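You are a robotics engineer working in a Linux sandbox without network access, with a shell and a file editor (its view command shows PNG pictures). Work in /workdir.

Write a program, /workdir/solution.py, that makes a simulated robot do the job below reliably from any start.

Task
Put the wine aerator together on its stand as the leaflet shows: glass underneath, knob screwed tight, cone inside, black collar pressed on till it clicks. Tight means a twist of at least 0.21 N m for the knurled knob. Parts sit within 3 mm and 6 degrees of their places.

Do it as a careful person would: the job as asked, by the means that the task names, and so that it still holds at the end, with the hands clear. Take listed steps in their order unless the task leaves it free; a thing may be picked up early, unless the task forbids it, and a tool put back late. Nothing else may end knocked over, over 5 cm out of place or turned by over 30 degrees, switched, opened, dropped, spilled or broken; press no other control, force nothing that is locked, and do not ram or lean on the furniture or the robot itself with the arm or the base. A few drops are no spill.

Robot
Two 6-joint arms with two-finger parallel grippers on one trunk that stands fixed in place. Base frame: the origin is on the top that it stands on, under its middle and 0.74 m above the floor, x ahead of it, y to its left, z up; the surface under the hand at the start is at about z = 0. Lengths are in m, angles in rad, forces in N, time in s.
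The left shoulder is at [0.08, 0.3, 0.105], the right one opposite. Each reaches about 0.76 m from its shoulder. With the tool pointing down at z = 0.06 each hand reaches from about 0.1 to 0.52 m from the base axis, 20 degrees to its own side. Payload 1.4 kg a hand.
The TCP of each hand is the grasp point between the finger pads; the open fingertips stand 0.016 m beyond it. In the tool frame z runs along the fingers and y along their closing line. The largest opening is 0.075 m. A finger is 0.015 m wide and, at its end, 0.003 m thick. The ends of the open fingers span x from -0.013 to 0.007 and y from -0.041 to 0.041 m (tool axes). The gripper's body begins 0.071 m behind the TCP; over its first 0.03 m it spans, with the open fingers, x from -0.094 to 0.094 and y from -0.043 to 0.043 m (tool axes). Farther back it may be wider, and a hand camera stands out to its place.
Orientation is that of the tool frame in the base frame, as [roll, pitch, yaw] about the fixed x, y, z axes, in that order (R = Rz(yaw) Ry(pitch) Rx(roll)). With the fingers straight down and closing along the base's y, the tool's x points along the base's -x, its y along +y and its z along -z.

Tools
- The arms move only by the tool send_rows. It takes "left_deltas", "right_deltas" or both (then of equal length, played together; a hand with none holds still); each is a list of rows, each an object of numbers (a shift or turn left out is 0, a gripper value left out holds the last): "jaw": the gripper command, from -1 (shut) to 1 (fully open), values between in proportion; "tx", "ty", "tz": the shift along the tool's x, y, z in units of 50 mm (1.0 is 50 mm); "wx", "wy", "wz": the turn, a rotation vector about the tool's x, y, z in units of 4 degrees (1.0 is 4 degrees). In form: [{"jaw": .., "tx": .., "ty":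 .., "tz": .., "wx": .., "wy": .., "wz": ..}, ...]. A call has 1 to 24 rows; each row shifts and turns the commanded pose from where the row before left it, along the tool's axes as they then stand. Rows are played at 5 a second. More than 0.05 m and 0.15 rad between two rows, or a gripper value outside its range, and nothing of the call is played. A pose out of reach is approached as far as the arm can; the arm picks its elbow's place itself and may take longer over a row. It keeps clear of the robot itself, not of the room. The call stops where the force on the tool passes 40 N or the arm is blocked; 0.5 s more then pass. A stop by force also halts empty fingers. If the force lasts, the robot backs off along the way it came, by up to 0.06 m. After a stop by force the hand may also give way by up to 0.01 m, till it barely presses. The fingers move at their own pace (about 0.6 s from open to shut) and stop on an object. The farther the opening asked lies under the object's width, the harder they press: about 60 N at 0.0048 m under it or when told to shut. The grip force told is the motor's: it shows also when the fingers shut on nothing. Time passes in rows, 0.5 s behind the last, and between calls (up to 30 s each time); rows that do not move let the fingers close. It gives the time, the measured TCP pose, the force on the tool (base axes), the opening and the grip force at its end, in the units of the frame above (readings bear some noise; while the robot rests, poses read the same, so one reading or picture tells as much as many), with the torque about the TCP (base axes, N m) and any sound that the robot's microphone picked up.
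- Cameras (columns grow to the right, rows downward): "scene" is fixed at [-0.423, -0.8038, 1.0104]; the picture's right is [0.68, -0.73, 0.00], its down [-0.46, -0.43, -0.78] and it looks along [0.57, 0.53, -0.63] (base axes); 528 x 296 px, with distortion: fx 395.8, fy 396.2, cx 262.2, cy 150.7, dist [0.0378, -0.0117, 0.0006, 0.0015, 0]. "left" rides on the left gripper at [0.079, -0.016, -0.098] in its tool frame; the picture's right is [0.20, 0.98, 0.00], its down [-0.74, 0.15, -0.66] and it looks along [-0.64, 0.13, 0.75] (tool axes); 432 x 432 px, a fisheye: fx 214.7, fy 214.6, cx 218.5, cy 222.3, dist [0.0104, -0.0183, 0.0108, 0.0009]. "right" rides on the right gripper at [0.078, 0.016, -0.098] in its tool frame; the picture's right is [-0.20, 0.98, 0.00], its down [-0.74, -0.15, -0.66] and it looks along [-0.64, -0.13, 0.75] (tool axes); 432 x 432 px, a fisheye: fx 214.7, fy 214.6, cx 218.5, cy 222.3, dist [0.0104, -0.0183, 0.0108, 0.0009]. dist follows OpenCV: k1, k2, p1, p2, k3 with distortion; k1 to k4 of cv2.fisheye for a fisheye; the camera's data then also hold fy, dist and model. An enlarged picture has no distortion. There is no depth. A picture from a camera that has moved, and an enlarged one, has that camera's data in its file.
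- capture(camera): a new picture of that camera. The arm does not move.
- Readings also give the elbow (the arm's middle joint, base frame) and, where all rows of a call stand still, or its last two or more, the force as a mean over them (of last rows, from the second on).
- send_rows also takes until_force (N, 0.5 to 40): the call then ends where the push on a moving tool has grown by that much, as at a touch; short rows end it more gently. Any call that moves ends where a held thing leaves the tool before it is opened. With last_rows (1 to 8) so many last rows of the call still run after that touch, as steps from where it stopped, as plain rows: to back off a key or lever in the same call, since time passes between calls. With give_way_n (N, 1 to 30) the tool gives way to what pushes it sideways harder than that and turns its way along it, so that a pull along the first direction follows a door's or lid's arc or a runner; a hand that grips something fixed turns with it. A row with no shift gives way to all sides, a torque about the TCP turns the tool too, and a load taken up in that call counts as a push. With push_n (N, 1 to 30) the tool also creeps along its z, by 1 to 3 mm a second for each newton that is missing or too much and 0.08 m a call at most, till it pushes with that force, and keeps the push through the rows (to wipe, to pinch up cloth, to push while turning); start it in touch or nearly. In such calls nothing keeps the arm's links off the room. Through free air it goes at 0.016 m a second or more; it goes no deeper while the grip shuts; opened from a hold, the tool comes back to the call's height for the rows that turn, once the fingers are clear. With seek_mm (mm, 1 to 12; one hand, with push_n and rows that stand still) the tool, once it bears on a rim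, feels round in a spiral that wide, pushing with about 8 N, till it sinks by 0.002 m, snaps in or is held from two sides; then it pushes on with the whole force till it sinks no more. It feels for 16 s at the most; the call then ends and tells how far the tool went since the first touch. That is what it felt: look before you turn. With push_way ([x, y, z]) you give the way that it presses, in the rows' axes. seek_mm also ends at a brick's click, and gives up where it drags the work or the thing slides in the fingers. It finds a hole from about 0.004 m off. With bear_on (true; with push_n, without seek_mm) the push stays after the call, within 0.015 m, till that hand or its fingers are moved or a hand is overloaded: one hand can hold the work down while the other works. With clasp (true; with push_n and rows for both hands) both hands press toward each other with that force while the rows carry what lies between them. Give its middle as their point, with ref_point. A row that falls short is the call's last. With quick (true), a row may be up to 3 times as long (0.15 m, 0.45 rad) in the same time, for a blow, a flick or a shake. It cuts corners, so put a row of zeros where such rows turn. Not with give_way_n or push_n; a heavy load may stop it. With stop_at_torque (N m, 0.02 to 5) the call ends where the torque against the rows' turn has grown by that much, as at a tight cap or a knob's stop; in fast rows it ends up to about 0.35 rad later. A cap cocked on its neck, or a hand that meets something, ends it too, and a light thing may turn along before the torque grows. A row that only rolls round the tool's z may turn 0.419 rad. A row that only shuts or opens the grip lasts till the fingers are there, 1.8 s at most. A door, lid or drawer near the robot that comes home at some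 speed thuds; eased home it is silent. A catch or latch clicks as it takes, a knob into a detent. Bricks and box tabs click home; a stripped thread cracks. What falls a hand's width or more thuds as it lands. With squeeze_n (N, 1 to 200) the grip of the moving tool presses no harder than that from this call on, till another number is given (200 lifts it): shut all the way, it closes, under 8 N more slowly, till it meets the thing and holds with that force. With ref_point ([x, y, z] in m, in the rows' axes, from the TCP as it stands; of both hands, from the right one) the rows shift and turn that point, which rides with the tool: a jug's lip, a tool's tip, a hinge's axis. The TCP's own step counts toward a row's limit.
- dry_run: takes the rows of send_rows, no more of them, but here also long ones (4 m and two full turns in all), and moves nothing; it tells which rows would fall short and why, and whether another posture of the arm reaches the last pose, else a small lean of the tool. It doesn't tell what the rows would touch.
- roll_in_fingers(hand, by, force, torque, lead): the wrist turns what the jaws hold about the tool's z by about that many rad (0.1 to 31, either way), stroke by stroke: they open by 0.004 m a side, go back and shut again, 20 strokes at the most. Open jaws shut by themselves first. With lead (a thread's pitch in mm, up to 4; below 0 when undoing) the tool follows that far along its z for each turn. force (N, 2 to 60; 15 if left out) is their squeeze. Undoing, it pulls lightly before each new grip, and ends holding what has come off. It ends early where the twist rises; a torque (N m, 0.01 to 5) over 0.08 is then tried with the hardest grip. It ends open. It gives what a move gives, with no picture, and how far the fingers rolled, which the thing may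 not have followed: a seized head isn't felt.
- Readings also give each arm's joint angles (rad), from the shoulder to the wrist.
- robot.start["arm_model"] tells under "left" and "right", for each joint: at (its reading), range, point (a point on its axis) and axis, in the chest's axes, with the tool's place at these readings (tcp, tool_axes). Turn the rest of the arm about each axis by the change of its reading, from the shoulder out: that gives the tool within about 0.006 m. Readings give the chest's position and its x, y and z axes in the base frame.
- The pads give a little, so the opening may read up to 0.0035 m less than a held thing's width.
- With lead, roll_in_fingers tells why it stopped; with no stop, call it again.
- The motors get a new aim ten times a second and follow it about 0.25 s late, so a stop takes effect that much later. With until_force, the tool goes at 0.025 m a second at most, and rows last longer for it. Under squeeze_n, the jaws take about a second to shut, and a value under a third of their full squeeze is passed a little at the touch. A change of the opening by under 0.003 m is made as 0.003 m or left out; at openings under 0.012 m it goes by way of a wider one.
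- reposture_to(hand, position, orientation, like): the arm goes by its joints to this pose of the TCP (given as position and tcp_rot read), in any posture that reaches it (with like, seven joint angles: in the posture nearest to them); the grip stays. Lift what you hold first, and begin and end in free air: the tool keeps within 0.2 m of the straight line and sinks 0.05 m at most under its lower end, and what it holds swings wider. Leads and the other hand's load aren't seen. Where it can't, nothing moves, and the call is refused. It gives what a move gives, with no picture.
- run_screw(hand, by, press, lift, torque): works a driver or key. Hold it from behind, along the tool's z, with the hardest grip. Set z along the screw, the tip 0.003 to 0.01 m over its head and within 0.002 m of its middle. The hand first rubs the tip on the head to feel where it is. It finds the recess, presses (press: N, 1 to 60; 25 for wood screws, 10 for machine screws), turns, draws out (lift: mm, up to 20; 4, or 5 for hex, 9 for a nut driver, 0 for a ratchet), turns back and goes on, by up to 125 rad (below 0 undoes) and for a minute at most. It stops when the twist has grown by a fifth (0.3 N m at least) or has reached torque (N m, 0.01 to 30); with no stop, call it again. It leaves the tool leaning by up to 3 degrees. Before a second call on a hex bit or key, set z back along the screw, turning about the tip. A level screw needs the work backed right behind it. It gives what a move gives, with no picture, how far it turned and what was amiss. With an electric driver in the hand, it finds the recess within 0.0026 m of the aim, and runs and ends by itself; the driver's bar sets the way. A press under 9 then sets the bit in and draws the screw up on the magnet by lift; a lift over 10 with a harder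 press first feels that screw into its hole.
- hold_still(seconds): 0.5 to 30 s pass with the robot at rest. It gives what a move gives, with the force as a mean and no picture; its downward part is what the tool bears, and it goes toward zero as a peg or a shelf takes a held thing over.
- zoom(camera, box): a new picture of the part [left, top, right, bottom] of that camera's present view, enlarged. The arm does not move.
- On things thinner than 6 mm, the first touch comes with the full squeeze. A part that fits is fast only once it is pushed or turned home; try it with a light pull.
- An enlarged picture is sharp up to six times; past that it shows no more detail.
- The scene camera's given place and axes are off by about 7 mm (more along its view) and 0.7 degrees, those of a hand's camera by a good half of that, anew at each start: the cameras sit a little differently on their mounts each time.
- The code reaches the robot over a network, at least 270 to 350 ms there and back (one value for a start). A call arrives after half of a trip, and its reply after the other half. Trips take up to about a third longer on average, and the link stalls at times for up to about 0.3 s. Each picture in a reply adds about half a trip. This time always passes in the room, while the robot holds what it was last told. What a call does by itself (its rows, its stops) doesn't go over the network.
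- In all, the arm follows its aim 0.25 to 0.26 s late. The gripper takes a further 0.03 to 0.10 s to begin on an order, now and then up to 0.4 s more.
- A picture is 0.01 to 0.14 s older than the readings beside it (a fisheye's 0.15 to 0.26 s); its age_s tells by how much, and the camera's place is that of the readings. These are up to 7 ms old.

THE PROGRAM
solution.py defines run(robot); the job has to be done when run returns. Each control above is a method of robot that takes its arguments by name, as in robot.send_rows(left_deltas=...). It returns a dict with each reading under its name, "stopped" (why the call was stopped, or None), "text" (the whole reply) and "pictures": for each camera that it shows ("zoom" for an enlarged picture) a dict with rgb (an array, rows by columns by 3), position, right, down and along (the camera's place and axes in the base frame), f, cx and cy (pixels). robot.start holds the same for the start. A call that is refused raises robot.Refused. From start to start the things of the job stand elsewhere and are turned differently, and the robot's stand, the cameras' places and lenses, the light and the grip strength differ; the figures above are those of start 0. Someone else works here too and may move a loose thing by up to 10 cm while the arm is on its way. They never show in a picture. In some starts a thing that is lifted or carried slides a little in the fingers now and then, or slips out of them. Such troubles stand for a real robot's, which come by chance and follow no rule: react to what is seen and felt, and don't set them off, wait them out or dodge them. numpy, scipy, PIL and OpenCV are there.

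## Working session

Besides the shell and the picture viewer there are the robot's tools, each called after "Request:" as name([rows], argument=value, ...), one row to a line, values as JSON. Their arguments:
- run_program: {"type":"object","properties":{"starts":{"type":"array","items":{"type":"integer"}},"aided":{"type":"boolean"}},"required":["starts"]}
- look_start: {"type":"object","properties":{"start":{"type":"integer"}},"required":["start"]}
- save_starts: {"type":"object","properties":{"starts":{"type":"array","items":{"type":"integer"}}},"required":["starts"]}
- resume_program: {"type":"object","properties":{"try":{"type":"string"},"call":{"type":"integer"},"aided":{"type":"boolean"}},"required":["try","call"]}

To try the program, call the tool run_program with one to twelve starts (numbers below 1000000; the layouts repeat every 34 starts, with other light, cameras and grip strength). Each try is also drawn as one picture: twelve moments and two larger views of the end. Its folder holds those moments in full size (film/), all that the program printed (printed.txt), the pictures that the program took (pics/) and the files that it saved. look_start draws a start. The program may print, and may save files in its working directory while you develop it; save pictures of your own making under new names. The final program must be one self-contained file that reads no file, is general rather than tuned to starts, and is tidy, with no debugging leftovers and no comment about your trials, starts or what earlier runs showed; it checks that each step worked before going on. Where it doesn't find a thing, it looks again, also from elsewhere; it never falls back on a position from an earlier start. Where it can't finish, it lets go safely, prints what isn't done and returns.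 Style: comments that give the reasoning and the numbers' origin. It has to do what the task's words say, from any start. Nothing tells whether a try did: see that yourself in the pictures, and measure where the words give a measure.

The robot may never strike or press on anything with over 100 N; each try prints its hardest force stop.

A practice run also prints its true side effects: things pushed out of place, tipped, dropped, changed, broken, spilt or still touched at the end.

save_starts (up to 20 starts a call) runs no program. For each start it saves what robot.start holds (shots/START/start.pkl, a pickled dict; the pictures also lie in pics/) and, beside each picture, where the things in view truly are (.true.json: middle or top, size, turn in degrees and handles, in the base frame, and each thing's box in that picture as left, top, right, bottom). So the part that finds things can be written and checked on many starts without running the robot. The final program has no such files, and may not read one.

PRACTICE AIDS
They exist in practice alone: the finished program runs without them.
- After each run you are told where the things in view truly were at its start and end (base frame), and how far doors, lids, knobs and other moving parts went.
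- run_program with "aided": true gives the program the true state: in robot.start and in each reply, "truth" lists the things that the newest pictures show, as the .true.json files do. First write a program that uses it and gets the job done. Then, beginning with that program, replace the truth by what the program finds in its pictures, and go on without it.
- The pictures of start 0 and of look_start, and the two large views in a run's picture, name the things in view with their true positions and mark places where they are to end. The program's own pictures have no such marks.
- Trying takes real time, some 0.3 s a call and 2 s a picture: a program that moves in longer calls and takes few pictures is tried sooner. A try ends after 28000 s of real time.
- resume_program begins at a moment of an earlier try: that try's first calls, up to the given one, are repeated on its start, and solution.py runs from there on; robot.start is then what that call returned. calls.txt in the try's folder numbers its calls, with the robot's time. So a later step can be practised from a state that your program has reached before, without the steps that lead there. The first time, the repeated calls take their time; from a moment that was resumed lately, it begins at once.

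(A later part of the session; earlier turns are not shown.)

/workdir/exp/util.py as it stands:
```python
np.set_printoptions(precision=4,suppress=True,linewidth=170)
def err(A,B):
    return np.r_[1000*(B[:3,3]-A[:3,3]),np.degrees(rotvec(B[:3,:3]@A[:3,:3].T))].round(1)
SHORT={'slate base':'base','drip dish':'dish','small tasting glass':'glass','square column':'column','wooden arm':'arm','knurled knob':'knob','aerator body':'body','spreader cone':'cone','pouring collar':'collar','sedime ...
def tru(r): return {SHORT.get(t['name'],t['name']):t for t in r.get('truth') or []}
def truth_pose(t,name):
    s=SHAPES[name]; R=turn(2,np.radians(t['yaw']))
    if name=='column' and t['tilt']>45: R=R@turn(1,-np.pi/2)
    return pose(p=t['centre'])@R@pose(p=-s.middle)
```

```bash
cd /workdir && grep -n "cone" runs/042_start26/log.txt | grep -v "fit[0-9]" | cut -c1-170 | head -50; sed -n 117,172p runs/042_start47/log.txt | cut -c1-150; grep "arm" runs/042_start47/log.txt | head -20 | cut -c1-150
```

```text
3:  2    0s cpu   1 scan scene ['base', 'dish', 'glass', 'column', 'arm', 'knob', 'body', 'cone', 'collar', 'sieve', 'leaflet']
37: 35    0s cpu  14 sighted scene cone [0.065 0.077] [(0.03, 'cone')]
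39: 36    0s cpu  14 sighted scene cone [0.277 0.095] [(0.05, 'cone')]
41: 37    0s cpu  14 sighted scene cone [0.496 0.573] [(0.07, 'cone')]
48: 40    0s cpu  15 scan left ['dish', 'glass', 'column', 'cone', 'sieve']
65: 54    0s cpu  20 sighted left cone [0.453 0.168] [(0.02, 'cone')]
67: 55    0s cpu  20 sighted left cone [0.406 0.56 ] [(0.06, 'cone')]
74: 58    0s cpu  21 scan right ['glass', 'column', 'cone', 'sieve']
89: 71    0s cpu  26 sighted right cone [ 0.583 -0.75 ] [(0.05, 'cone')]
91: 72    0s cpu  26 sighted right cone [0.781 0.034] [(0.04, 'cone')]
93: 73    0s cpu  27 sighted right cone [ 0.613 -0.78 ] [(0.06, 'cone')]
100: 79   76s cpu  29 scan scene ['glass', 'column', 'cone']
108:102   76s cpu  36 sighted scene cone [-0.077 -0.603] [(0.08, 'cone')]
110:103   76s cpu  37 sighted scene cone [0.259 0.228] [(0.04, 'cone')]
112:104   76s cpu  37 sighted scene cone [0.526 0.573] [(0.05, 'cone')]
119:107   76s cpu  38 scan left ['column', 'cone']
133:124   76s cpu  42 sighted left cone [-0.085 -0.237] [(0.06, 'cone')]
135:125   76s cpu  42 sighted left cone [-0.085 -0.272] [(0.05, 'cone')]
137:126   76s cpu  43 sighted left cone [0.277 0.112] [(0.05, 'cone')]
138:129  124s cpu  43 scan scene ['column', 'cone']
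146:152  124s cpu  51 sighted scene cone [0.268 0.215] [(0.04, 'cone')]
148:153  124s cpu  51 sighted scene cone [0.496 0.569] [(0.07, 'cone')]
150:154  124s cpu  51 sighted scene cone [0.781 0.534] [(0.05, 'cone')]
151:154  124s cpu  51 scan right ['column', 'cone']
161:168  124s cpu  55 sighted right cone [0.776 0.052] [(0.03, 'cone')]
163:169  124s cpu  56 sighted right cone [ 0.781 -0.25 ] [(0.04, 'cone')]
165:170  124s cpu  56 sighted right cone [ 0.781 -0.116] [(0.03, 'cone')]
166:172  164s cpu  56 scan scene ['column', 'cone']
174:195  164s cpu  64 sighted scene cone [-0.085 -0.612] [(0.09, 'cone')]
176:196  164s cpu  64 sighted scene cone [0.496 0.569] [(0.06, 'cone')]
178:197  164s cpu  64 sighted scene cone [0.363 0.224] [(0.05, 'cone')]
179:197  164s cpu  64 scan right ['column', 'cone']
194:213  164s cpu  71 sighted right cone [0.242 0.569] [(0.04, 'cone')]
196:214  164s cpu  72 sighted right cone [0.221 0.491] [(0.02, 'cone')]
198:215  164s cpu  72 sighted right cone [0.268 0.569] [(0.04, 'cone')]
199:218  215s cpu  74 scan scene ['cone']
201:238  215s cpu  76 sighted scene cone [-0.081 -0.608] [(0.09, 'cone')]
203:239  215s cpu  76 sighted scene cone [0.776 0.526] [(0.05, 'cone')]
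205:240  215s cpu  76 sighted scene cone [0.488 0.569] [(0.06, 'cone')]
206:240  215s cpu  76 scan right ['cone']
213:251  215s cpu  77 sighted right cone [0.065 0.026] [(0.0, 'cone')]
214:252  239s cpu  78 scan scene ['cone']
216:272  239s cpu  79 sighted scene cone [-0.081 -0.608] [(0.09, 'cone')]
218:273  239s cpu  79 sighted scene cone [0.776 0.53 ] [(0.04, 'cone')]
220:274  239s cpu  80 sighted scene cone [0.354 0.224] [(0.07, 'cone')]
221:274  239s cpu  80 scan left ['cone']
227:285  239s cpu  81 sighted left cone [-0.09  -0.246] [(0.05, 'cone')]
229:286  239s cpu  81 sighted left cone [-0.09  -0.276] [(0.03, 'cone')]
231:287  239s cpu  81 sighted left cone [ 0.776 -0.332] [(0.03, 'cone')]
232:289  268s cpu  82 scan scene ['cone']
127  162s cpu  40 plan glass 0.7 right False
      fit68@133 right glass q=0.37 m=2.5 n=367 move [ 0.6  4.2 -0.8  0.3 -0.6  0.2] vs truth [-6. 12. -1.]
      fit69@135 right glass q=0.33 m=0.6 n=416 move [ 0.7  0.5 -0.4  0.  -0.3  0. ] vs truth [-5. 10. -1.]
      fit70@137 right glass q=0.30 m=0.8 n=439 move [-0.2  0.3  1.1 -0.   0.2  0. ] vs truth [-6. 10.  1.]
      fit71@140 right glass q=0.37 m=1.1 n=364 move [ 0.8  0.4 -0.7  0.2  0.9 -0. ] vs truth [-5. 10. -1.]
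      fit72@143 right glass q=0.29 m=0.1 n=382 move [ 0.2  0.2 -0.2 -0.   0.2 -0. ] vs truth [-9.  9.  2.]
      fit73@143 right glass q=0.31 m=0.2 n=382 move [ 0.2  0.  -0.1 -0.6 -0.2  0. ] vs truth [-9.  9.  2.]
      fit74@144 right base q=0.48 m=1.8 n=695 move [ 1.   2.1  1.5 -0.   0.2  0. ] vs truth [-10.   8.   3.]
      fit75@145 right dish q=0.50 m=0.2 n=861 move [ 0.2  0.3 -0.4  0.1  0.1  0. ] vs truth [-11.   7.  -1.]
      fit76@146 scene base q=0.20 m=0.1 n=132 move [-0.1 -0.3 -0.  -0.  -0.   0.1] vs truth [-10.   5.  -1.]
      fit77@147 left base q=0.43 m=5.5 n=556 move [  4.  -10.7   4.3  -0.8  -0.5   0. ] vs truth [-6. -5.  4.]
      fit78@149 right dish q=0.50 m=5.4 n=617 move [ 1.2 -1.   0.2  0.   0.  -0.1] vs truth [-10.   6.  -0.]
      fit79@149 right glass q=0.43 m=1.0 n=256 move [-0.2 -0.2  0.8  0.2 -0.5 -0. ] vs truth [-11.   7.   1.]
      fit80@150 left dish q=0.28 m=0.6 n=139 move [-0.5  0.2 -0.1  0.  -0.1 -0.1] vs truth [-11.   6.  -1.]
      fit81@150 left glass q=0.31 m=0.1 n=36 move [-0.3 -0.1 -0.   0.   0.  -0.2] vs truth [-9.  6. -3.]
150  218s cpu  43 line up glass [ 0.1 -0.6 -0.4] [-0.1  0.4  0.1]
      fit82@152 right dish q=0.47 m=0.1 n=535 move [ 0.1  0.4  0.8  0.2  0.  -0. ] vs truth [-11.   7.   0.]
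      fit83@152 right glass q=0.32 m=0.3 n=216 move [-0.2 -0.2  0.5  0.1 -0.1 -0. ] vs truth [-11.   7.   1.]
152  224s cpu  43 down glass 7.0 0 [0.9 0.2 7.4] [ 0.1 -0.2 -0.1]
      fit84@154 right dish q=0.47 m=0.1 n=551 move [-0.3  0.7  0.4  0.1  0.   0.1] vs truth [-12.   7.  -0.]
      fit85@154 right glass q=0.29 m=0.3 n=203 move [-0.5 -0.3  0.2  0.   0.2  0. ] vs truth [-11.   7.   1.]
      fit86@154 right glass q=0.29 m=6.9 n=203 move [ 6.4  3.6  6.3  4.7 -7.6 -0.1] vs truth [-10.   8.   7.]
154  229s cpu  44 down glass -0.5 0 [1.8 0.7 1.5] [ 0.3 -0.3 -0. ]
      fit87@156 right dish q=0.49 m=0.2 n=634 move [ 0.2 -0.   0.5  0.   0.1 -0. ] vs truth [-11.   6.  -0.]
      fit88@156 right glass q=0.30 m=0.2 n=202 move [-0.3 -0.1 -0.   0.1 -0.   0. ] vs truth [-11.   7.   1.]
      fit89@156 right glass q=0.35 m=0.2 n=202 move [-0.   0.1 -0.7  0.6 -0.9 -0. ] vs truth [-11.   7.  -0.]
      fit90@157 left dish q=0.35 m=0.1 n=117 move [-0.1 -0.1  0.1  0.1 -0.  -0.1] vs truth [-11.   6.  -1.]
157  234s cpu  45 line up glass [-0.2 -0.1  0.9] [ 0.1 -0.1  0.1]
      fit91@161 right glass q=0.34 m=0.6 n=380 move [ 0.9  1.3  0.2  0.6 -0.4  0. ] vs truth [-12.   7.  -1.]
      fit92@161 right dish q=0.50 m=2.1 n=566 move [-0.6 -0.7 -1.3 -0.1  0.2 -0. ] vs truth [-12.   6.  -2.]
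161  245s cpu  45 seated? glass [0.  2.3 0.3] [ 0.6  0.  -0. ]
161  245s cpu  46 plan glass 0.7 left False
      fit93@167 left glass q=0.20 m=1.1 n=362 move [-1.1  1.8 -2.2 -0.2  0.6  0.3] vs truth [-12.   8.  -3.]
      fit94@167 left glass q=0.23 m=0.3 n=362 move [-0.5  0.9 -2.2 -1.4 -0.4  0.1] vs truth [-12.   8.  -3.]
      fit95@167 left base q=0.44 m=0.6 n=632 move [-0.3 -0.1  0.3 -0.1  0.2 -0.3] vs truth [-12.   6.   1.]
      fit96@169 left glass q=0.17 m=1.9 n=412 move [-0.6 -1.1 -0.1 -0.7  0.1 -0.1] vs truth [-12.   6.  -0.]
      fit97@169 left glass q=0.22 m=0.1 n=412 move [-0.2 -1.5 -0.2 -1.4 -0.8 -0.4] vs truth [-12.   6.  -0.]
      fit98@171 left glass q=0.21 m=0.6 n=419 move [-0.8 -0.1  0.2  0.2 -0.  -0.1] vs truth [-13.   6.   0.]
      fit99@171 left glass q=0.39 m=9.4 n=419 move [ 2.4 -9.  -5.7  0.5 13.7 -0.8] vs truth [-1. -3. -7.]
      fit100@173 left glass q=0.06 m=8.2 n=301 move [-5.  -2.1 -1.1 -0.2  0.1 -2.1] vs truth [-6. -5. -8.]
      fit101@173 left glass q=0.13 m=8.3 n=301 move [ -0.2   2.2   4.2  -5.4 -15.4   2.7] vs truth [-11.   3.  -2.]
      fit102@174 left glass q=0.06 m=8.2 n=301 move [-4.9 -2.1 -1.2 -0.2  0.1 -2.2] vs truth [-6. -5. -8.]
      fit103@174 left glass q=0.19 m=9.0 n=301 move [ -3.3   8.9   6.1  -0.3 -13.2   1.4] vs truth [-13.   6.   1.]
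      fit104@175 scene glass q=0.06 m=0.0 n=37 move [ 0.1  0.3 -0.3  0.1 -0.   0.2] vs truth [  2.  -4. -12.]
      fit105@175 scene glass q=0.08 m=1.2 n=37 move [ 4.1  5.8 -0.2 -1.3  1.5  2.7] vs truth [  7.   2. -12.]
      fit106@176 right glass q=0.04 m=0.0 n=31 move [ 0.3 -0.2  0.  -0.  -0.  -0. ] vs truth [-1. -0. -9.]
      fit107@176 right glass q=0.22 m=6.8 n=31 move [ 14.2 -12.5  -1.1   1.9   2.8  -2.1] vs truth [ 15. -14. -11.]
      fit108@178 left glass q=0.10 m=6.8 n=265 move [-3.2 -4.9 11.  -1.8  0.6 -0. ] vs truth [  6. -16.   2.]
      fit109@178 left glass q=0.07 m=15.7 n=265 move [-10.6   5.5   5.6  -9.7 -18.1   1.7] vs truth [-13.  -1.  -2.]
      fit110@179 left glass q=0.10 m=6.2 n=265 move [-2.9 -5.6 10.8 -1.7  0.8 -0.4] vs truth [  7. -17.   2.]
      fit111@179 left glass q=0.05 m=11.6 n=265 move [ -9.3  -4.5   0.2  -9.1 -16.8  -0.6] vs truth [-11. -11.  -7.]
      fit112@180 scene glass q=0.43 m=5.6 n=29 move [ 8.1 11.2 -2.9  4.7 -3.1  3.7] vs truth [ 18.  -6. -15.]
Trouble: the left hand does not get round the glass
182  298s cpu  51 seated? glass [ 9.9  4.3 -9.4] [-3.1 14.  -1.1]
182  298s cpu  51 plan glass 1.1 right False
      fit113@188 right glass q=0.07 m=10.7 n=265 move [ 5.8 -7.7  2.8  2.3 -0.3 -1.4] vs truth [ 22. -14.  -9.]
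  2    0s cpu   1 scan scene ['base', 'dish', 'glass', 'column', 'arm', 'knob', 'body', 'cone', 'collar', 'sieve', 'leaflet']
      fit7@26 scene arm q=0.24 m=1.2 n=431 move [-8.8  5.   7.7  0.  -0.2 -2.5] vs truth [-20.  52.   8.]
      fit8@26 scene arm q=0.49 m=31.6 n=422 move [ 55.2 -44.8   8.1   0.1  -0.    2.8] vs truth [44.  2.  8.]
      fit9@26 scene arm q=0.50 m=0.9 n=216 move [-10.2   3.5   8.4   0.   -0.2   1.3] vs truth [43.  1.  8.]
 26    0s cpu   6 sighted scene arm [0.303 0.389] [(0.18, 'arm'), (0.0, 'arm'), (0.33, 'arm')]
      fit26@39 left arm q=0.15 m=2.2 n=240 move [-3.7  1.3  0.4  0.  -0.2  1. ] vs truth [44.  6.  1.]
      fit40@86 right arm q=0.06 m=0.0 n=74 move [ 0.2 -0.   0.3  0.1  0.  -0. ] vs truth [47. 12.  2.]
 98   58s cpu  28 FOUND arm None [48. 12.  0.] tilt 0/0
      fit126@204 left arm q=0.01 m=0.0 n=72 move [-0.1 -0.1 -0.  -0.   0.  -0.1] vs truth [32. 16.  1.]
      fit135@211 right arm q=0.00 m=0.0 n=51 move [-0.1 -0.1 -0.   0.   0.  -0.1] vs truth [32. 16.  0.]
      fit150@241 right arm q=0.04 m=0.0 n=87 move [ 0.   0.   0.2  0.   0.  -0. ] vs truth [32. 17.  1.]
      fit163@280 left arm q=0.16 m=0.5 n=152 move [-0.7  1.2  1.1  0.1  0.   0.2] vs truth [31. 18.  2.]
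      fit181@324 right arm q=0.06 m=0.0 n=76 move [ 0.2  0.1  0.1  0.   0.  -0. ] vs truth [32. 16.  1.]
      fit212@408 right arm q=0.05 m=0.0 n=72 move [ 0.3  0.   0.2  0.   0.  -0. ] vs truth [32. 17.  1.]
      fit241@490 right arm q=0.07 m=0.0 n=72 move [ 0.1  0.  -0.   0.   0.  -0.1] vs truth [31. 17.  0.]
Not done: glass, column, arm, knob, body, cone, collar, sieve.
535  691s cpu 212 DONE 1 ['glass 12.7mm 68deg', 'column 211.9mm 90deg', 'arm 316.3mm 0deg', 'knob 219.1mm 0deg', 'body 207.0mm 0deg', 'cone 173.3mm 0d
```

```bash
cd /workdir && ls && wc -l src/*.py exp/harness.py exp/util.py exp/e17.py
```

```text
dev.py
dims.py
ed.py
exp
fing.py
fv.py
lay.py
mk.sh
mock.py
pd.py
pics
rel.py
rs.sh
runs
sheet.py
shots
solution.py
src
st.py
start0
survey.py
t.py
t10.py
t11.py
t12.py
t13.py
t14.py
t15.py
t16.py
t17.py
t18.py
t19.py
t2.py
t20.py
t21.py
t22.py
t23.py
t24.py
t25.py
t26.py
t27.py
t28.py
t29.py
t3.py
t30.py
t31.py
t32.py
t33.py
t34.py
t35.py
t36.py
t37.py
t38.py
t4.py
t5.py
t6.py
t7.py
t8.py
t9.py
tmp
   103 src/belief.py
    94 src/body.py
    50 src/cam.py
   241 src/find.py
   183 src/fit.py
   409 src/job.py
   126 src/kin.py
    21 src/parts.py
   349 src/plan.py
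   225 src/rig.py
   118 src/shape.py
    77 src/spec.py
   137 src/spot.py
    67 exp/harness.py
     9 exp/util.py
    39 exp/e17.py
  2248 total
```

```bash
cd /workdir && cat src/job.py
```

```text
def ring(T, radius, low, high):
    return apply(T, [(x * radius, y * radius, z) for x, y in ((1, 0), (-1, 0), (0, 1), (0, -1)) for z in (low, high)])


class Job(Finder):
    """The steps of the leaflet, each checked before the next."""

    def __init__(self, robot):
        super().__init__(robot)
        self.done, self.unchecked, self.surveyed = [], list(STEPS)[3:], False

    # ---- taking and leaving

    def to_rest(self, hand):
        if abs(self.belief.joints[hand] - self.planner.rest[hand]).max() > 0.1:
            self.travel(hand, self.planner.rest[hand])

    def withdraw(self, visit):
        hand = visit.grip.hand
        self.jaws(hand, visit.grip.parting)
        self.belief.relax(hand)
        self.ease(hand, moved_by(self.belief.pose(hand), visit.way))

    @contextlib.contextmanager
    def close_quarters(self, visit, rise):
        """On trouble among the parts, get clear the way the hand came: straight up with a part, else with open jaws."""
        hand = visit.grip.hand
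        try:
            yield
        except Trouble:
            self.check_hold(hand)
            if self.held(hand):
                self.belief.relax(hand)
                self.ease(hand, moved_by(self.belief.pose(hand), rise * UP), 0.004)
            else:
                self.withdraw(visit)
            raise

    def check_hold(self, hand):
        name = self.held(hand)
        if name and not self.grasps(hand):
            self.lose(name)

    def reach(self, name, visit):
        """Bring the open jaws round a part, looking at it three times or more on the way in."""
        hand, b = visit.grip.hand, self.belief

        def tool(back=0):
            return moved_by(b.pose(name) @ visit.spin @ visit.grip.tool, back * visit.way)

        self.to_rest(OTHER[hand])
        self.jaws(hand, visit.grip.opening)
        self.travel(hand, self.planner.solve(hand, tool(1))[0])
        self.pushed(b.root(name), 2)
        self.confirm(hand, [name, b.root(name)], needed=True)
        self.ease(hand, tool(0.55))
        with self.close_quarters(visit, 0):
            self.confirm(hand, [name])
            for _ in range(3):
                self.ease(hand, tool())
                self.confirm(hand, [name])
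                miss = np.linalg.norm(between(b.pose(hand), tool())[:3])
                if miss < 0.0013:
                    break
            if miss > 0.005:
                self.planner.barred[hand].append(b.joints[hand])
                raise Trouble(f"the {hand} hand does not get round the {name}")

    def shut(self, name, grip, squeeze):
        self.grip[grip.hand] = grip
        self.jaws(grip.hand, 0, squeeze)
        if not self.grasps(grip.hand):
            raise Trouble(f"the fingers shut to {self.opening[grip.hand] * 1000:.0f} mm on the {name}")

    def pick(self, name, visit):
        hand, b = visit.grip.hand, self.belief
        rise = self.planner.rise(name)
        self.reach(name, visit)
        with self.close_quarters(visit, 0):
            self.shut(name, visit.grip, STEPS[name].squeeze)
            b.put(name, hand, inv(visit.grip.tool), visit.grip.play(1.5, 2.5))
            self.ease(hand, moved_by(b.pose(hand), rise * UP), 0.004)
        self.check_grip(name)

    def check_grip(self, name):
        """See how a part sits in the fingers. A shift that uses up the air round them calls for a new plan."""
        hand = self.belief.parent[name]
        self.confirm(hand, [name])
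        tool = inv(self.belief.local[name])
        off = between(self.grip[hand].tool, tool)
        if np.linalg.norm(off[:3]) > 0.005 or np.linalg.norm(off[3:]) > np.radians(7):
            self.grip[hand] = dataclasses.replace(self.grip[hand], tool=tool)
            raise Trouble(f"the {name} has shifted in the fingers")

    def carry(self, name, T):
        """Bring the held part to about this pose."""
        b = self.belief
        hand = b.parent[name]
        self.to_rest(OTHER[hand])
        self.travel(hand, self.planner.solve(hand, T @ inv(b.local[name]))[0])
        self.jolted(name, 1, 1.5)

    def set_down(self, name, visit, spot):
        """Leave the held part on the table; 1 mm of overshoot makes sure that it touches."""
        hand, b = visit.grip.hand, self.belief
        self.carry(name, moved_by(spot @ visit.spin, 0.03 * UP))
        self.look(hand, [name], roam=2)
        with self.close_quarters(visit, 0.03):
            for height in (0.008, -0.001):
                self.ease(hand, moved_by(spot @ visit.spin, height * UP) @ inv(b.local[name]), 0.003, free=height > 0)
        b.put(name, None, spot, on_table(spot, 2.5, 2))
        self.withdraw(visit)
        self.confirm(hand, [name], needed=True)

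    # ---- fitting

    def seat_view(self, name, hand, aside=False):
        """Measure the held part against the mouth of its seat."""
        b, step = self.belief, STEPS[name]
        mouth = b.pose(step.on) @ seat_of(name) @ shift(z=(step.depth - step.free) / 1000)
        P = ring(mouth, min(SHAPES[name].high[1] + 0.008, 0.04), -0.02, 0.03)
        self.jolted(name, 0.3, 0.4)
        self.confirm(hand, [step.on, name], P)
        if aside:
            self.look_aside(hand, [step.on, name], np.vstack([P, apply(b.pose(name), SHAPES[name].skin)]))

    def line_up(self, name, hand, goal):
        """Let the held part hang at goal() over its seat. The chamfers take up 1.5 mm or more; half of that is aimed for."""
        b = self.belief
        for k in range(6):
            self.ease(hand, goal() @ inv(b.local[name]), 0.004)
            self.seat_view(name, hand, k < 2)
            off = between(b.pose(name), goal())
            self.say("line up", name, (off[:3] * 1000).round(1), np.degrees(off[3:]).round(1))
            if np.linalg.norm(off[:2]) < (0.0008 if k < 3 else 0.0012) and abs(off[2]) < 0.003 and np.linalg.norm(off[3:]) < 0.015:
                return
        if np.linalg.norm(off[:2]) > 0.002 or np.linalg.norm(off[3:]) > 0.04:
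            raise Trouble(f"the {name} can't be lined up with its seat")

    def lower(self, name, hand, goal, mouth):
        """Lower the part for as long as it is seen to follow, and tell whether it has gone in.

        On the chamfers it stops 2.5 mm in at the most. Once it is past them the seat guides it, and its weight takes it home."""
        b, past = self.belief, mouth - min(0.0042, 0.55 * mouth)

        def sink(height, force=0):
            T = goal(height) @ inv(b.local[name])
            self.ease(hand, T, 0.002, False, push_bias(hand, self.planner.solve(hand, T)[0], goal(mouth)[:3, 3], force))
            b.relax(hand, 0.008)
            self.seat_view(name, hand)
            off = between(goal(0), b.pose(name))
            b.relax(hand)
            self.say("down", name, round(height * 1000, 1), force, (off[:3] * 1000).round(1), np.degrees(off[3:]).round(1))
            return off[2]

        level = sink(max(mouth - 0.006, 0))
        # An aim below the rim bends the soft wrist, which swings the part outward. A plumb force lets it slide down the chamfer.
        for force in (1.5, 3):
            if past <= level < mouth + 0.001:
                level = sink(level, force)
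        if level >= past:
            return False
        while level > 0.0015:
            height = level - 0.014 if level > 0.017 else -0.0005
            level = sink(height)
            if height < 0 or level > height + 0.005:
                break
        return True

    def fit(self, name, visit):
        """Set the held part into its seat and let go."""
        hand, b, step = visit.grip.hand, self.belief, STEPS[name]
        depth, mouth = step.depth / 1000, (step.depth - step.free) / 1000

        def goal(height, aside=np.zeros(3), degrees=0):
            return moved_by(b.pose(step.on) @ seat_of(name) @ shift(z=height) @ visit.spin @ turn(2, np.radians(degrees)), aside)

        self.carry(name, goal(depth + HOVER))
        self.check_grip(name)
        self.pushed("base", 1)
        b.redraw(step.on + " size", SIZE ** 2)
        for thing in dict.fromkeys(("base", step.on)):
            self.confirm(hand, [thing])
        self.look_aside(hand, ["base"])
        # What is least sure is the distance from the hand's camera, so a part that meets the rim is first tried nearer and farther.
        ray = unit((b.pose(name) - b.pose(hand + " camera"))[:3, 3] * [1, 1, 0])
        with self.close_quarters(visit, depth + 0.004):
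            if step.free:
                self.line_up(name, hand, lambda: goal(depth + 0.004))
            for along, across, degrees in PECKS:
                aside = (along * ray + across * np.cross(UP, ray)) / 1000
                self.line_up(name, hand, lambda: goal(mouth + 0.004, aside, degrees))
                if self.lower(name, hand, lambda height: goal(height, aside, degrees), mouth):
                    break
            else:
                raise Trouble(f"the {name} stands on the rim of its seat")
            if name == "collar":
                self.press(hand)
            if name == "glass":
                # The dish leaves it 2.8 mm of play a side, so it has to be centred just over the dish's floor.
                self.line_up(name, hand, lambda: goal(0.003))
                self.ease(hand, goal(0) @ inv(b.local[name]), 0.002, False)
            else:
                self.ease(hand, b.pose(hand), free=False)
        b.put(name, step.on, seat_of(name), play_of(name, [2, 2, 0.5] if name == "glass" else [0.7, 0.7, 2], [1, 1, 2.5]))
        self.withdraw(visit)
        self.confirm(hand, [name, step.on], needed=True)

    def seated(self, name):
        """Whether a part is in its place, to two thirds of the 3 mm and 6 degrees that are allowed."""
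        b = self.belief
        if b.parent[name] != STEPS[name].on:
            return False
        off = between(seat_of(name), b.local[name])
        self.say("seated?", name, (off[:3] * 1000).round(1), np.degrees(off[3:]).round(1))
        if name == "knob":
            # Once the thread has it, it can't be lifted off; it only has to be turned down.
            return off[2] < 0.0035
        return max(np.linalg.norm(off[:2]), abs(off[2])) < 0.002 and np.linalg.norm(off[3:5 + bool(STEPS[name].ways)]) < np.radians(4)

    def press(self, hand):
        """Bear down on the gripped collar, harder by 4 N at a time, until it is heard to snap."""
        T, mouth = self.belief.pose(hand), apply(self.belief.pose("collar"), 0.02 * UP)
        q = self.planner.solve(hand, T)[0]
        for force in range(4, PRESS + 1, 4):
            if "snap" in self.heard:
                break
            self.ease(hand, T, 0.004, False, push_bias(hand, q, mouth, force))
            self.say("press", force, self.reply[hand + "_wrist_force"], self.heard)
        self.ease(hand, T, 0.004, False)

    def press_again(self):
        visit = cheapest(self.planner.somehow(self.planner.gives, "collar"))
        if visit is None:
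            raise Trouble("no grip can press the collar")
        self.reach("collar", visit)
        with self.close_quarters(visit, 0):
            self.shut("collar", visit.grip, STEPS["collar"].squeeze)
            self.press(visit.grip.hand)
        self.withdraw(visit)
        if "snap" not in self.heard:
            raise Trouble("the collar has not clicked")

    def tighten(self):
        """Turn the knob clockwise, stroke by stroke, until it holds the twist TIGHT."""
        b, visit = self.belief, self.planner.somehow(self.planner.strokes)
        if visit is None:
            raise Trouble("no grip can turn the knob")
        hand, half = visit.grip.hand, visit.half

        def tool(angle):
            return b.pose("column") @ shift(z=b.local["knob"][2, 3]) @ visit.spin @ turn(2, angle) @ visit.grip.tool

        def swing(start, end, force=0, lift=0):
            """Turn about the stud while bearing down with that force, and give the twist that the knob then holds."""
            poses = [moved_by(tool(a), lift * UP) for a in np.linspace(start, end, 2 + int(abs(end - start) / 0.13))]
            Q = self.planner.solve(hand, np.array([*poses, tool(end)] if lift else poses[1:]))[0]
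            self.play(hand, self.shaken(hand, Q + [push_bias(hand, q, b.pose("knob")[:3, 3], force) for q in Q]))
            return self.reply[hand + "_wrist_torque"][2]

        def centre():
            self.anchor(hand)
            self.pushed("base", 0.5)
            b.loosen("knob", spread([0, 0, 0.3], 0))
            self.confirm(hand, ["knob", "arm", "column"], ring(b.pose("knob"), 0.03, -0.04, 0.025))

        def firm_stroke(wanted, force):
            """Feel the way in steps of 10 degrees, and stop too if the stand turns along. Gives the last angle and the top twist."""
            stops, before, top = np.linspace(half, -half, 1 + int(2 * half / 0.17)), b.pose("base"), 0
            for start, angle in zip(stops, stops[1:]):
                twist = swing(start, angle, force)
                top = max(top, twist)
                self.say("   step", round(np.degrees(angle)), twist, self.reply[hand + "_wrist_force"])
                if top > 0.12:
                    self.pushed("base", 2)
                    self.look_aside(hand, ["base", "arm"])
                if twist >= wanted or abs(between(before, b.pose("base"))[5]) > np.radians(3):
                    break
            swing(angle, angle + 0.05)
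            return angle + 0.05, top

        self.reach("knob", visit)
        angle, twist, firm, wanted, force = 0, 0, False, TIGHT, HOLD_DOWN
        # The stud's free 7 mm take 5.6 turns.
        needed = 5.6 * np.pi / half
        with self.close_quarters(visit, 0):
            for stroke in range(int(1.4 * needed) + 6):
                self.jaws(hand, visit.grip.parting)
                centre()
                # The fingertips are only 5 mm over the wooden arm, so they go back over it 6 mm higher.
                swing(angle, half, lift=0.006)
                centre()
                if np.linalg.norm(between(b.pose(hand), tool(half))[:2]) > 0.0008:
                    self.ease(hand, tool(half))
                # A light grip slips, at about 0.15 N m, before the stand is dragged round; it serves until the knob is nearly down.
                firm = firm or b.local["knob"][2, 3] < KNOB_HOME + 0.4 * PITCH or twist > 0.12 or stroke > 1.1 * needed
                self.shut("knob", visit.grip, 200 if firm else 18)
                angle, twist = firm_stroke(wanted, force) if firm else (-half, swing(half, -half))
                self.say("stroke", firm, round(b.local["knob"][2, 3] * 1000, 1), round(np.degrees(angle)), twist)
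                if firm and twist >= wanted:
                    break
                if firm and twist > 0.2:
                    # The stand or the pads gave way first: bear down harder, and give up a part of the margin.
                    wanted, force = max(wanted - 0.03, 0.27), min(force + 4, 2 * HOLD_DOWN)
                elif twist < 0.12:
                    b.local["knob"] = shift(z=-PITCH * (half - angle) / (2 * np.pi)) @ b.local["knob"]
            else:
                raise Trouble("the knob does not get tight")
        self.withdraw(visit)
        b.put("arm", "column", seat_of("arm"), play_of("arm", 0.3, [0.4, 0.4, 1.5]))
        b.loosen("knob", spread([0, 0, 0.5], 0))
        self.pushed("base", 2)
        self.confirm(hand, ["base", "arm", "knob"])
        if b.local["knob"][2, 3] > KNOB_HOME + 0.0022:
            raise Trouble("the knob binds before it is down")

    # ---- the whole job

    def move(self, name, plan):
        """Carry out a plan. A grip that leads to trouble is thought less of the next time."""
        try:
            if self.belief.parent[name] not in SIDE:
                self.pick(name, plan.take)
            if plan.spot is None:
                self.fit(name, plan.give)
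            else:
                self.set_down(name, plan.give, plan.spot)
        except Trouble:
            self.planner.failed[name, plan.take.grip.key] += 0.5
            raise

    def put_aside(self, name):
        """Leave a held part on a free spot of the table."""
        plan = self.planner.relay(name, [Visit(0, self.grip[self.belief.parent[name]])], [], self.planner)
        if plan.spot is None:
            raise Trouble(f"no place is found to put the {name} down")
        self.move(name, plan)

    def advance(self, name):
        """Do the next thing that a step needs."""
        b = self.belief
        if not self.seated(name):
            grip = self.grip.get(b.parent[name])
            plan = self.planner.somehow(self.planner.plan, name, grip)
            if grip and (plan is None or self.planner.failed[name, grip.key] >= 1):
                self.put_aside(name)
            elif plan is None:
                for hand in SIDE:
                    self.planner.choose_rest(hand)
                raise Trouble(f"no way is found to bring the {name} to its place")
            else:
                self.say("plan", name, round(plan.cost, 1), plan.take.grip.hand, plan.spot is not None)
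                self.move(name, plan)
            return
        if name == "knob":
            self.tighten()
        if name == "collar" and "snap" not in self.heard:
            self.press_again()
        self.done.append(name)

    def make_room(self):
        """Before anything is built, move those parts away that the stand would come to bar."""
        while self.unchecked:
            name = self.unchecked[0]
            if self.belief.parent[name] in SIDE:
                self.put_aside(name)
            if plan := self.planner.rescue(name):
                self.say("rescue", name)
                self.move(name, plan)
            self.unchecked.pop(0)

    def take_stock(self):
        """Find what is missing, and give the steps that are still to do."""
        self.find_lost()
        if not self.surveyed:
            for hand in SIDE:
                self.planner.choose_rest(hand)
            self.surveyed = True
        self.done = [name for name in self.done if self.belief.parent[name] == STEPS[name].on]
        return [name for name in STEPS if name not in self.done]

    def work(self):
        troubles = 0
        for hand in SIDE:
            self.find_fingers(hand)
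        for _ in range(60):
            try:
                todo = self.take_stock()
                if not todo or troubles >= MOST_TROUBLES:
                    break
                self.make_room()
                self.advance(todo[0])
            except Trouble as trouble:
                troubles += 1
                print(f"Trouble: {trouble}")
                for hand in SIDE:
                    self.check_hold(hand)
                if troubles > MOST_TROUBLES:
                    break
        for hand in SIDE:
            try:
                if name := self.held(hand):
                    self.put_aside(name)
                self.to_rest(hand)
            except Trouble as trouble:
                print(f"Trouble: {trouble}")
        undone = [name for name in STEPS if name not in self.done]
        print(f"Not done: {', '.join(undone)}." if undone else "The aerator is put together.")
```

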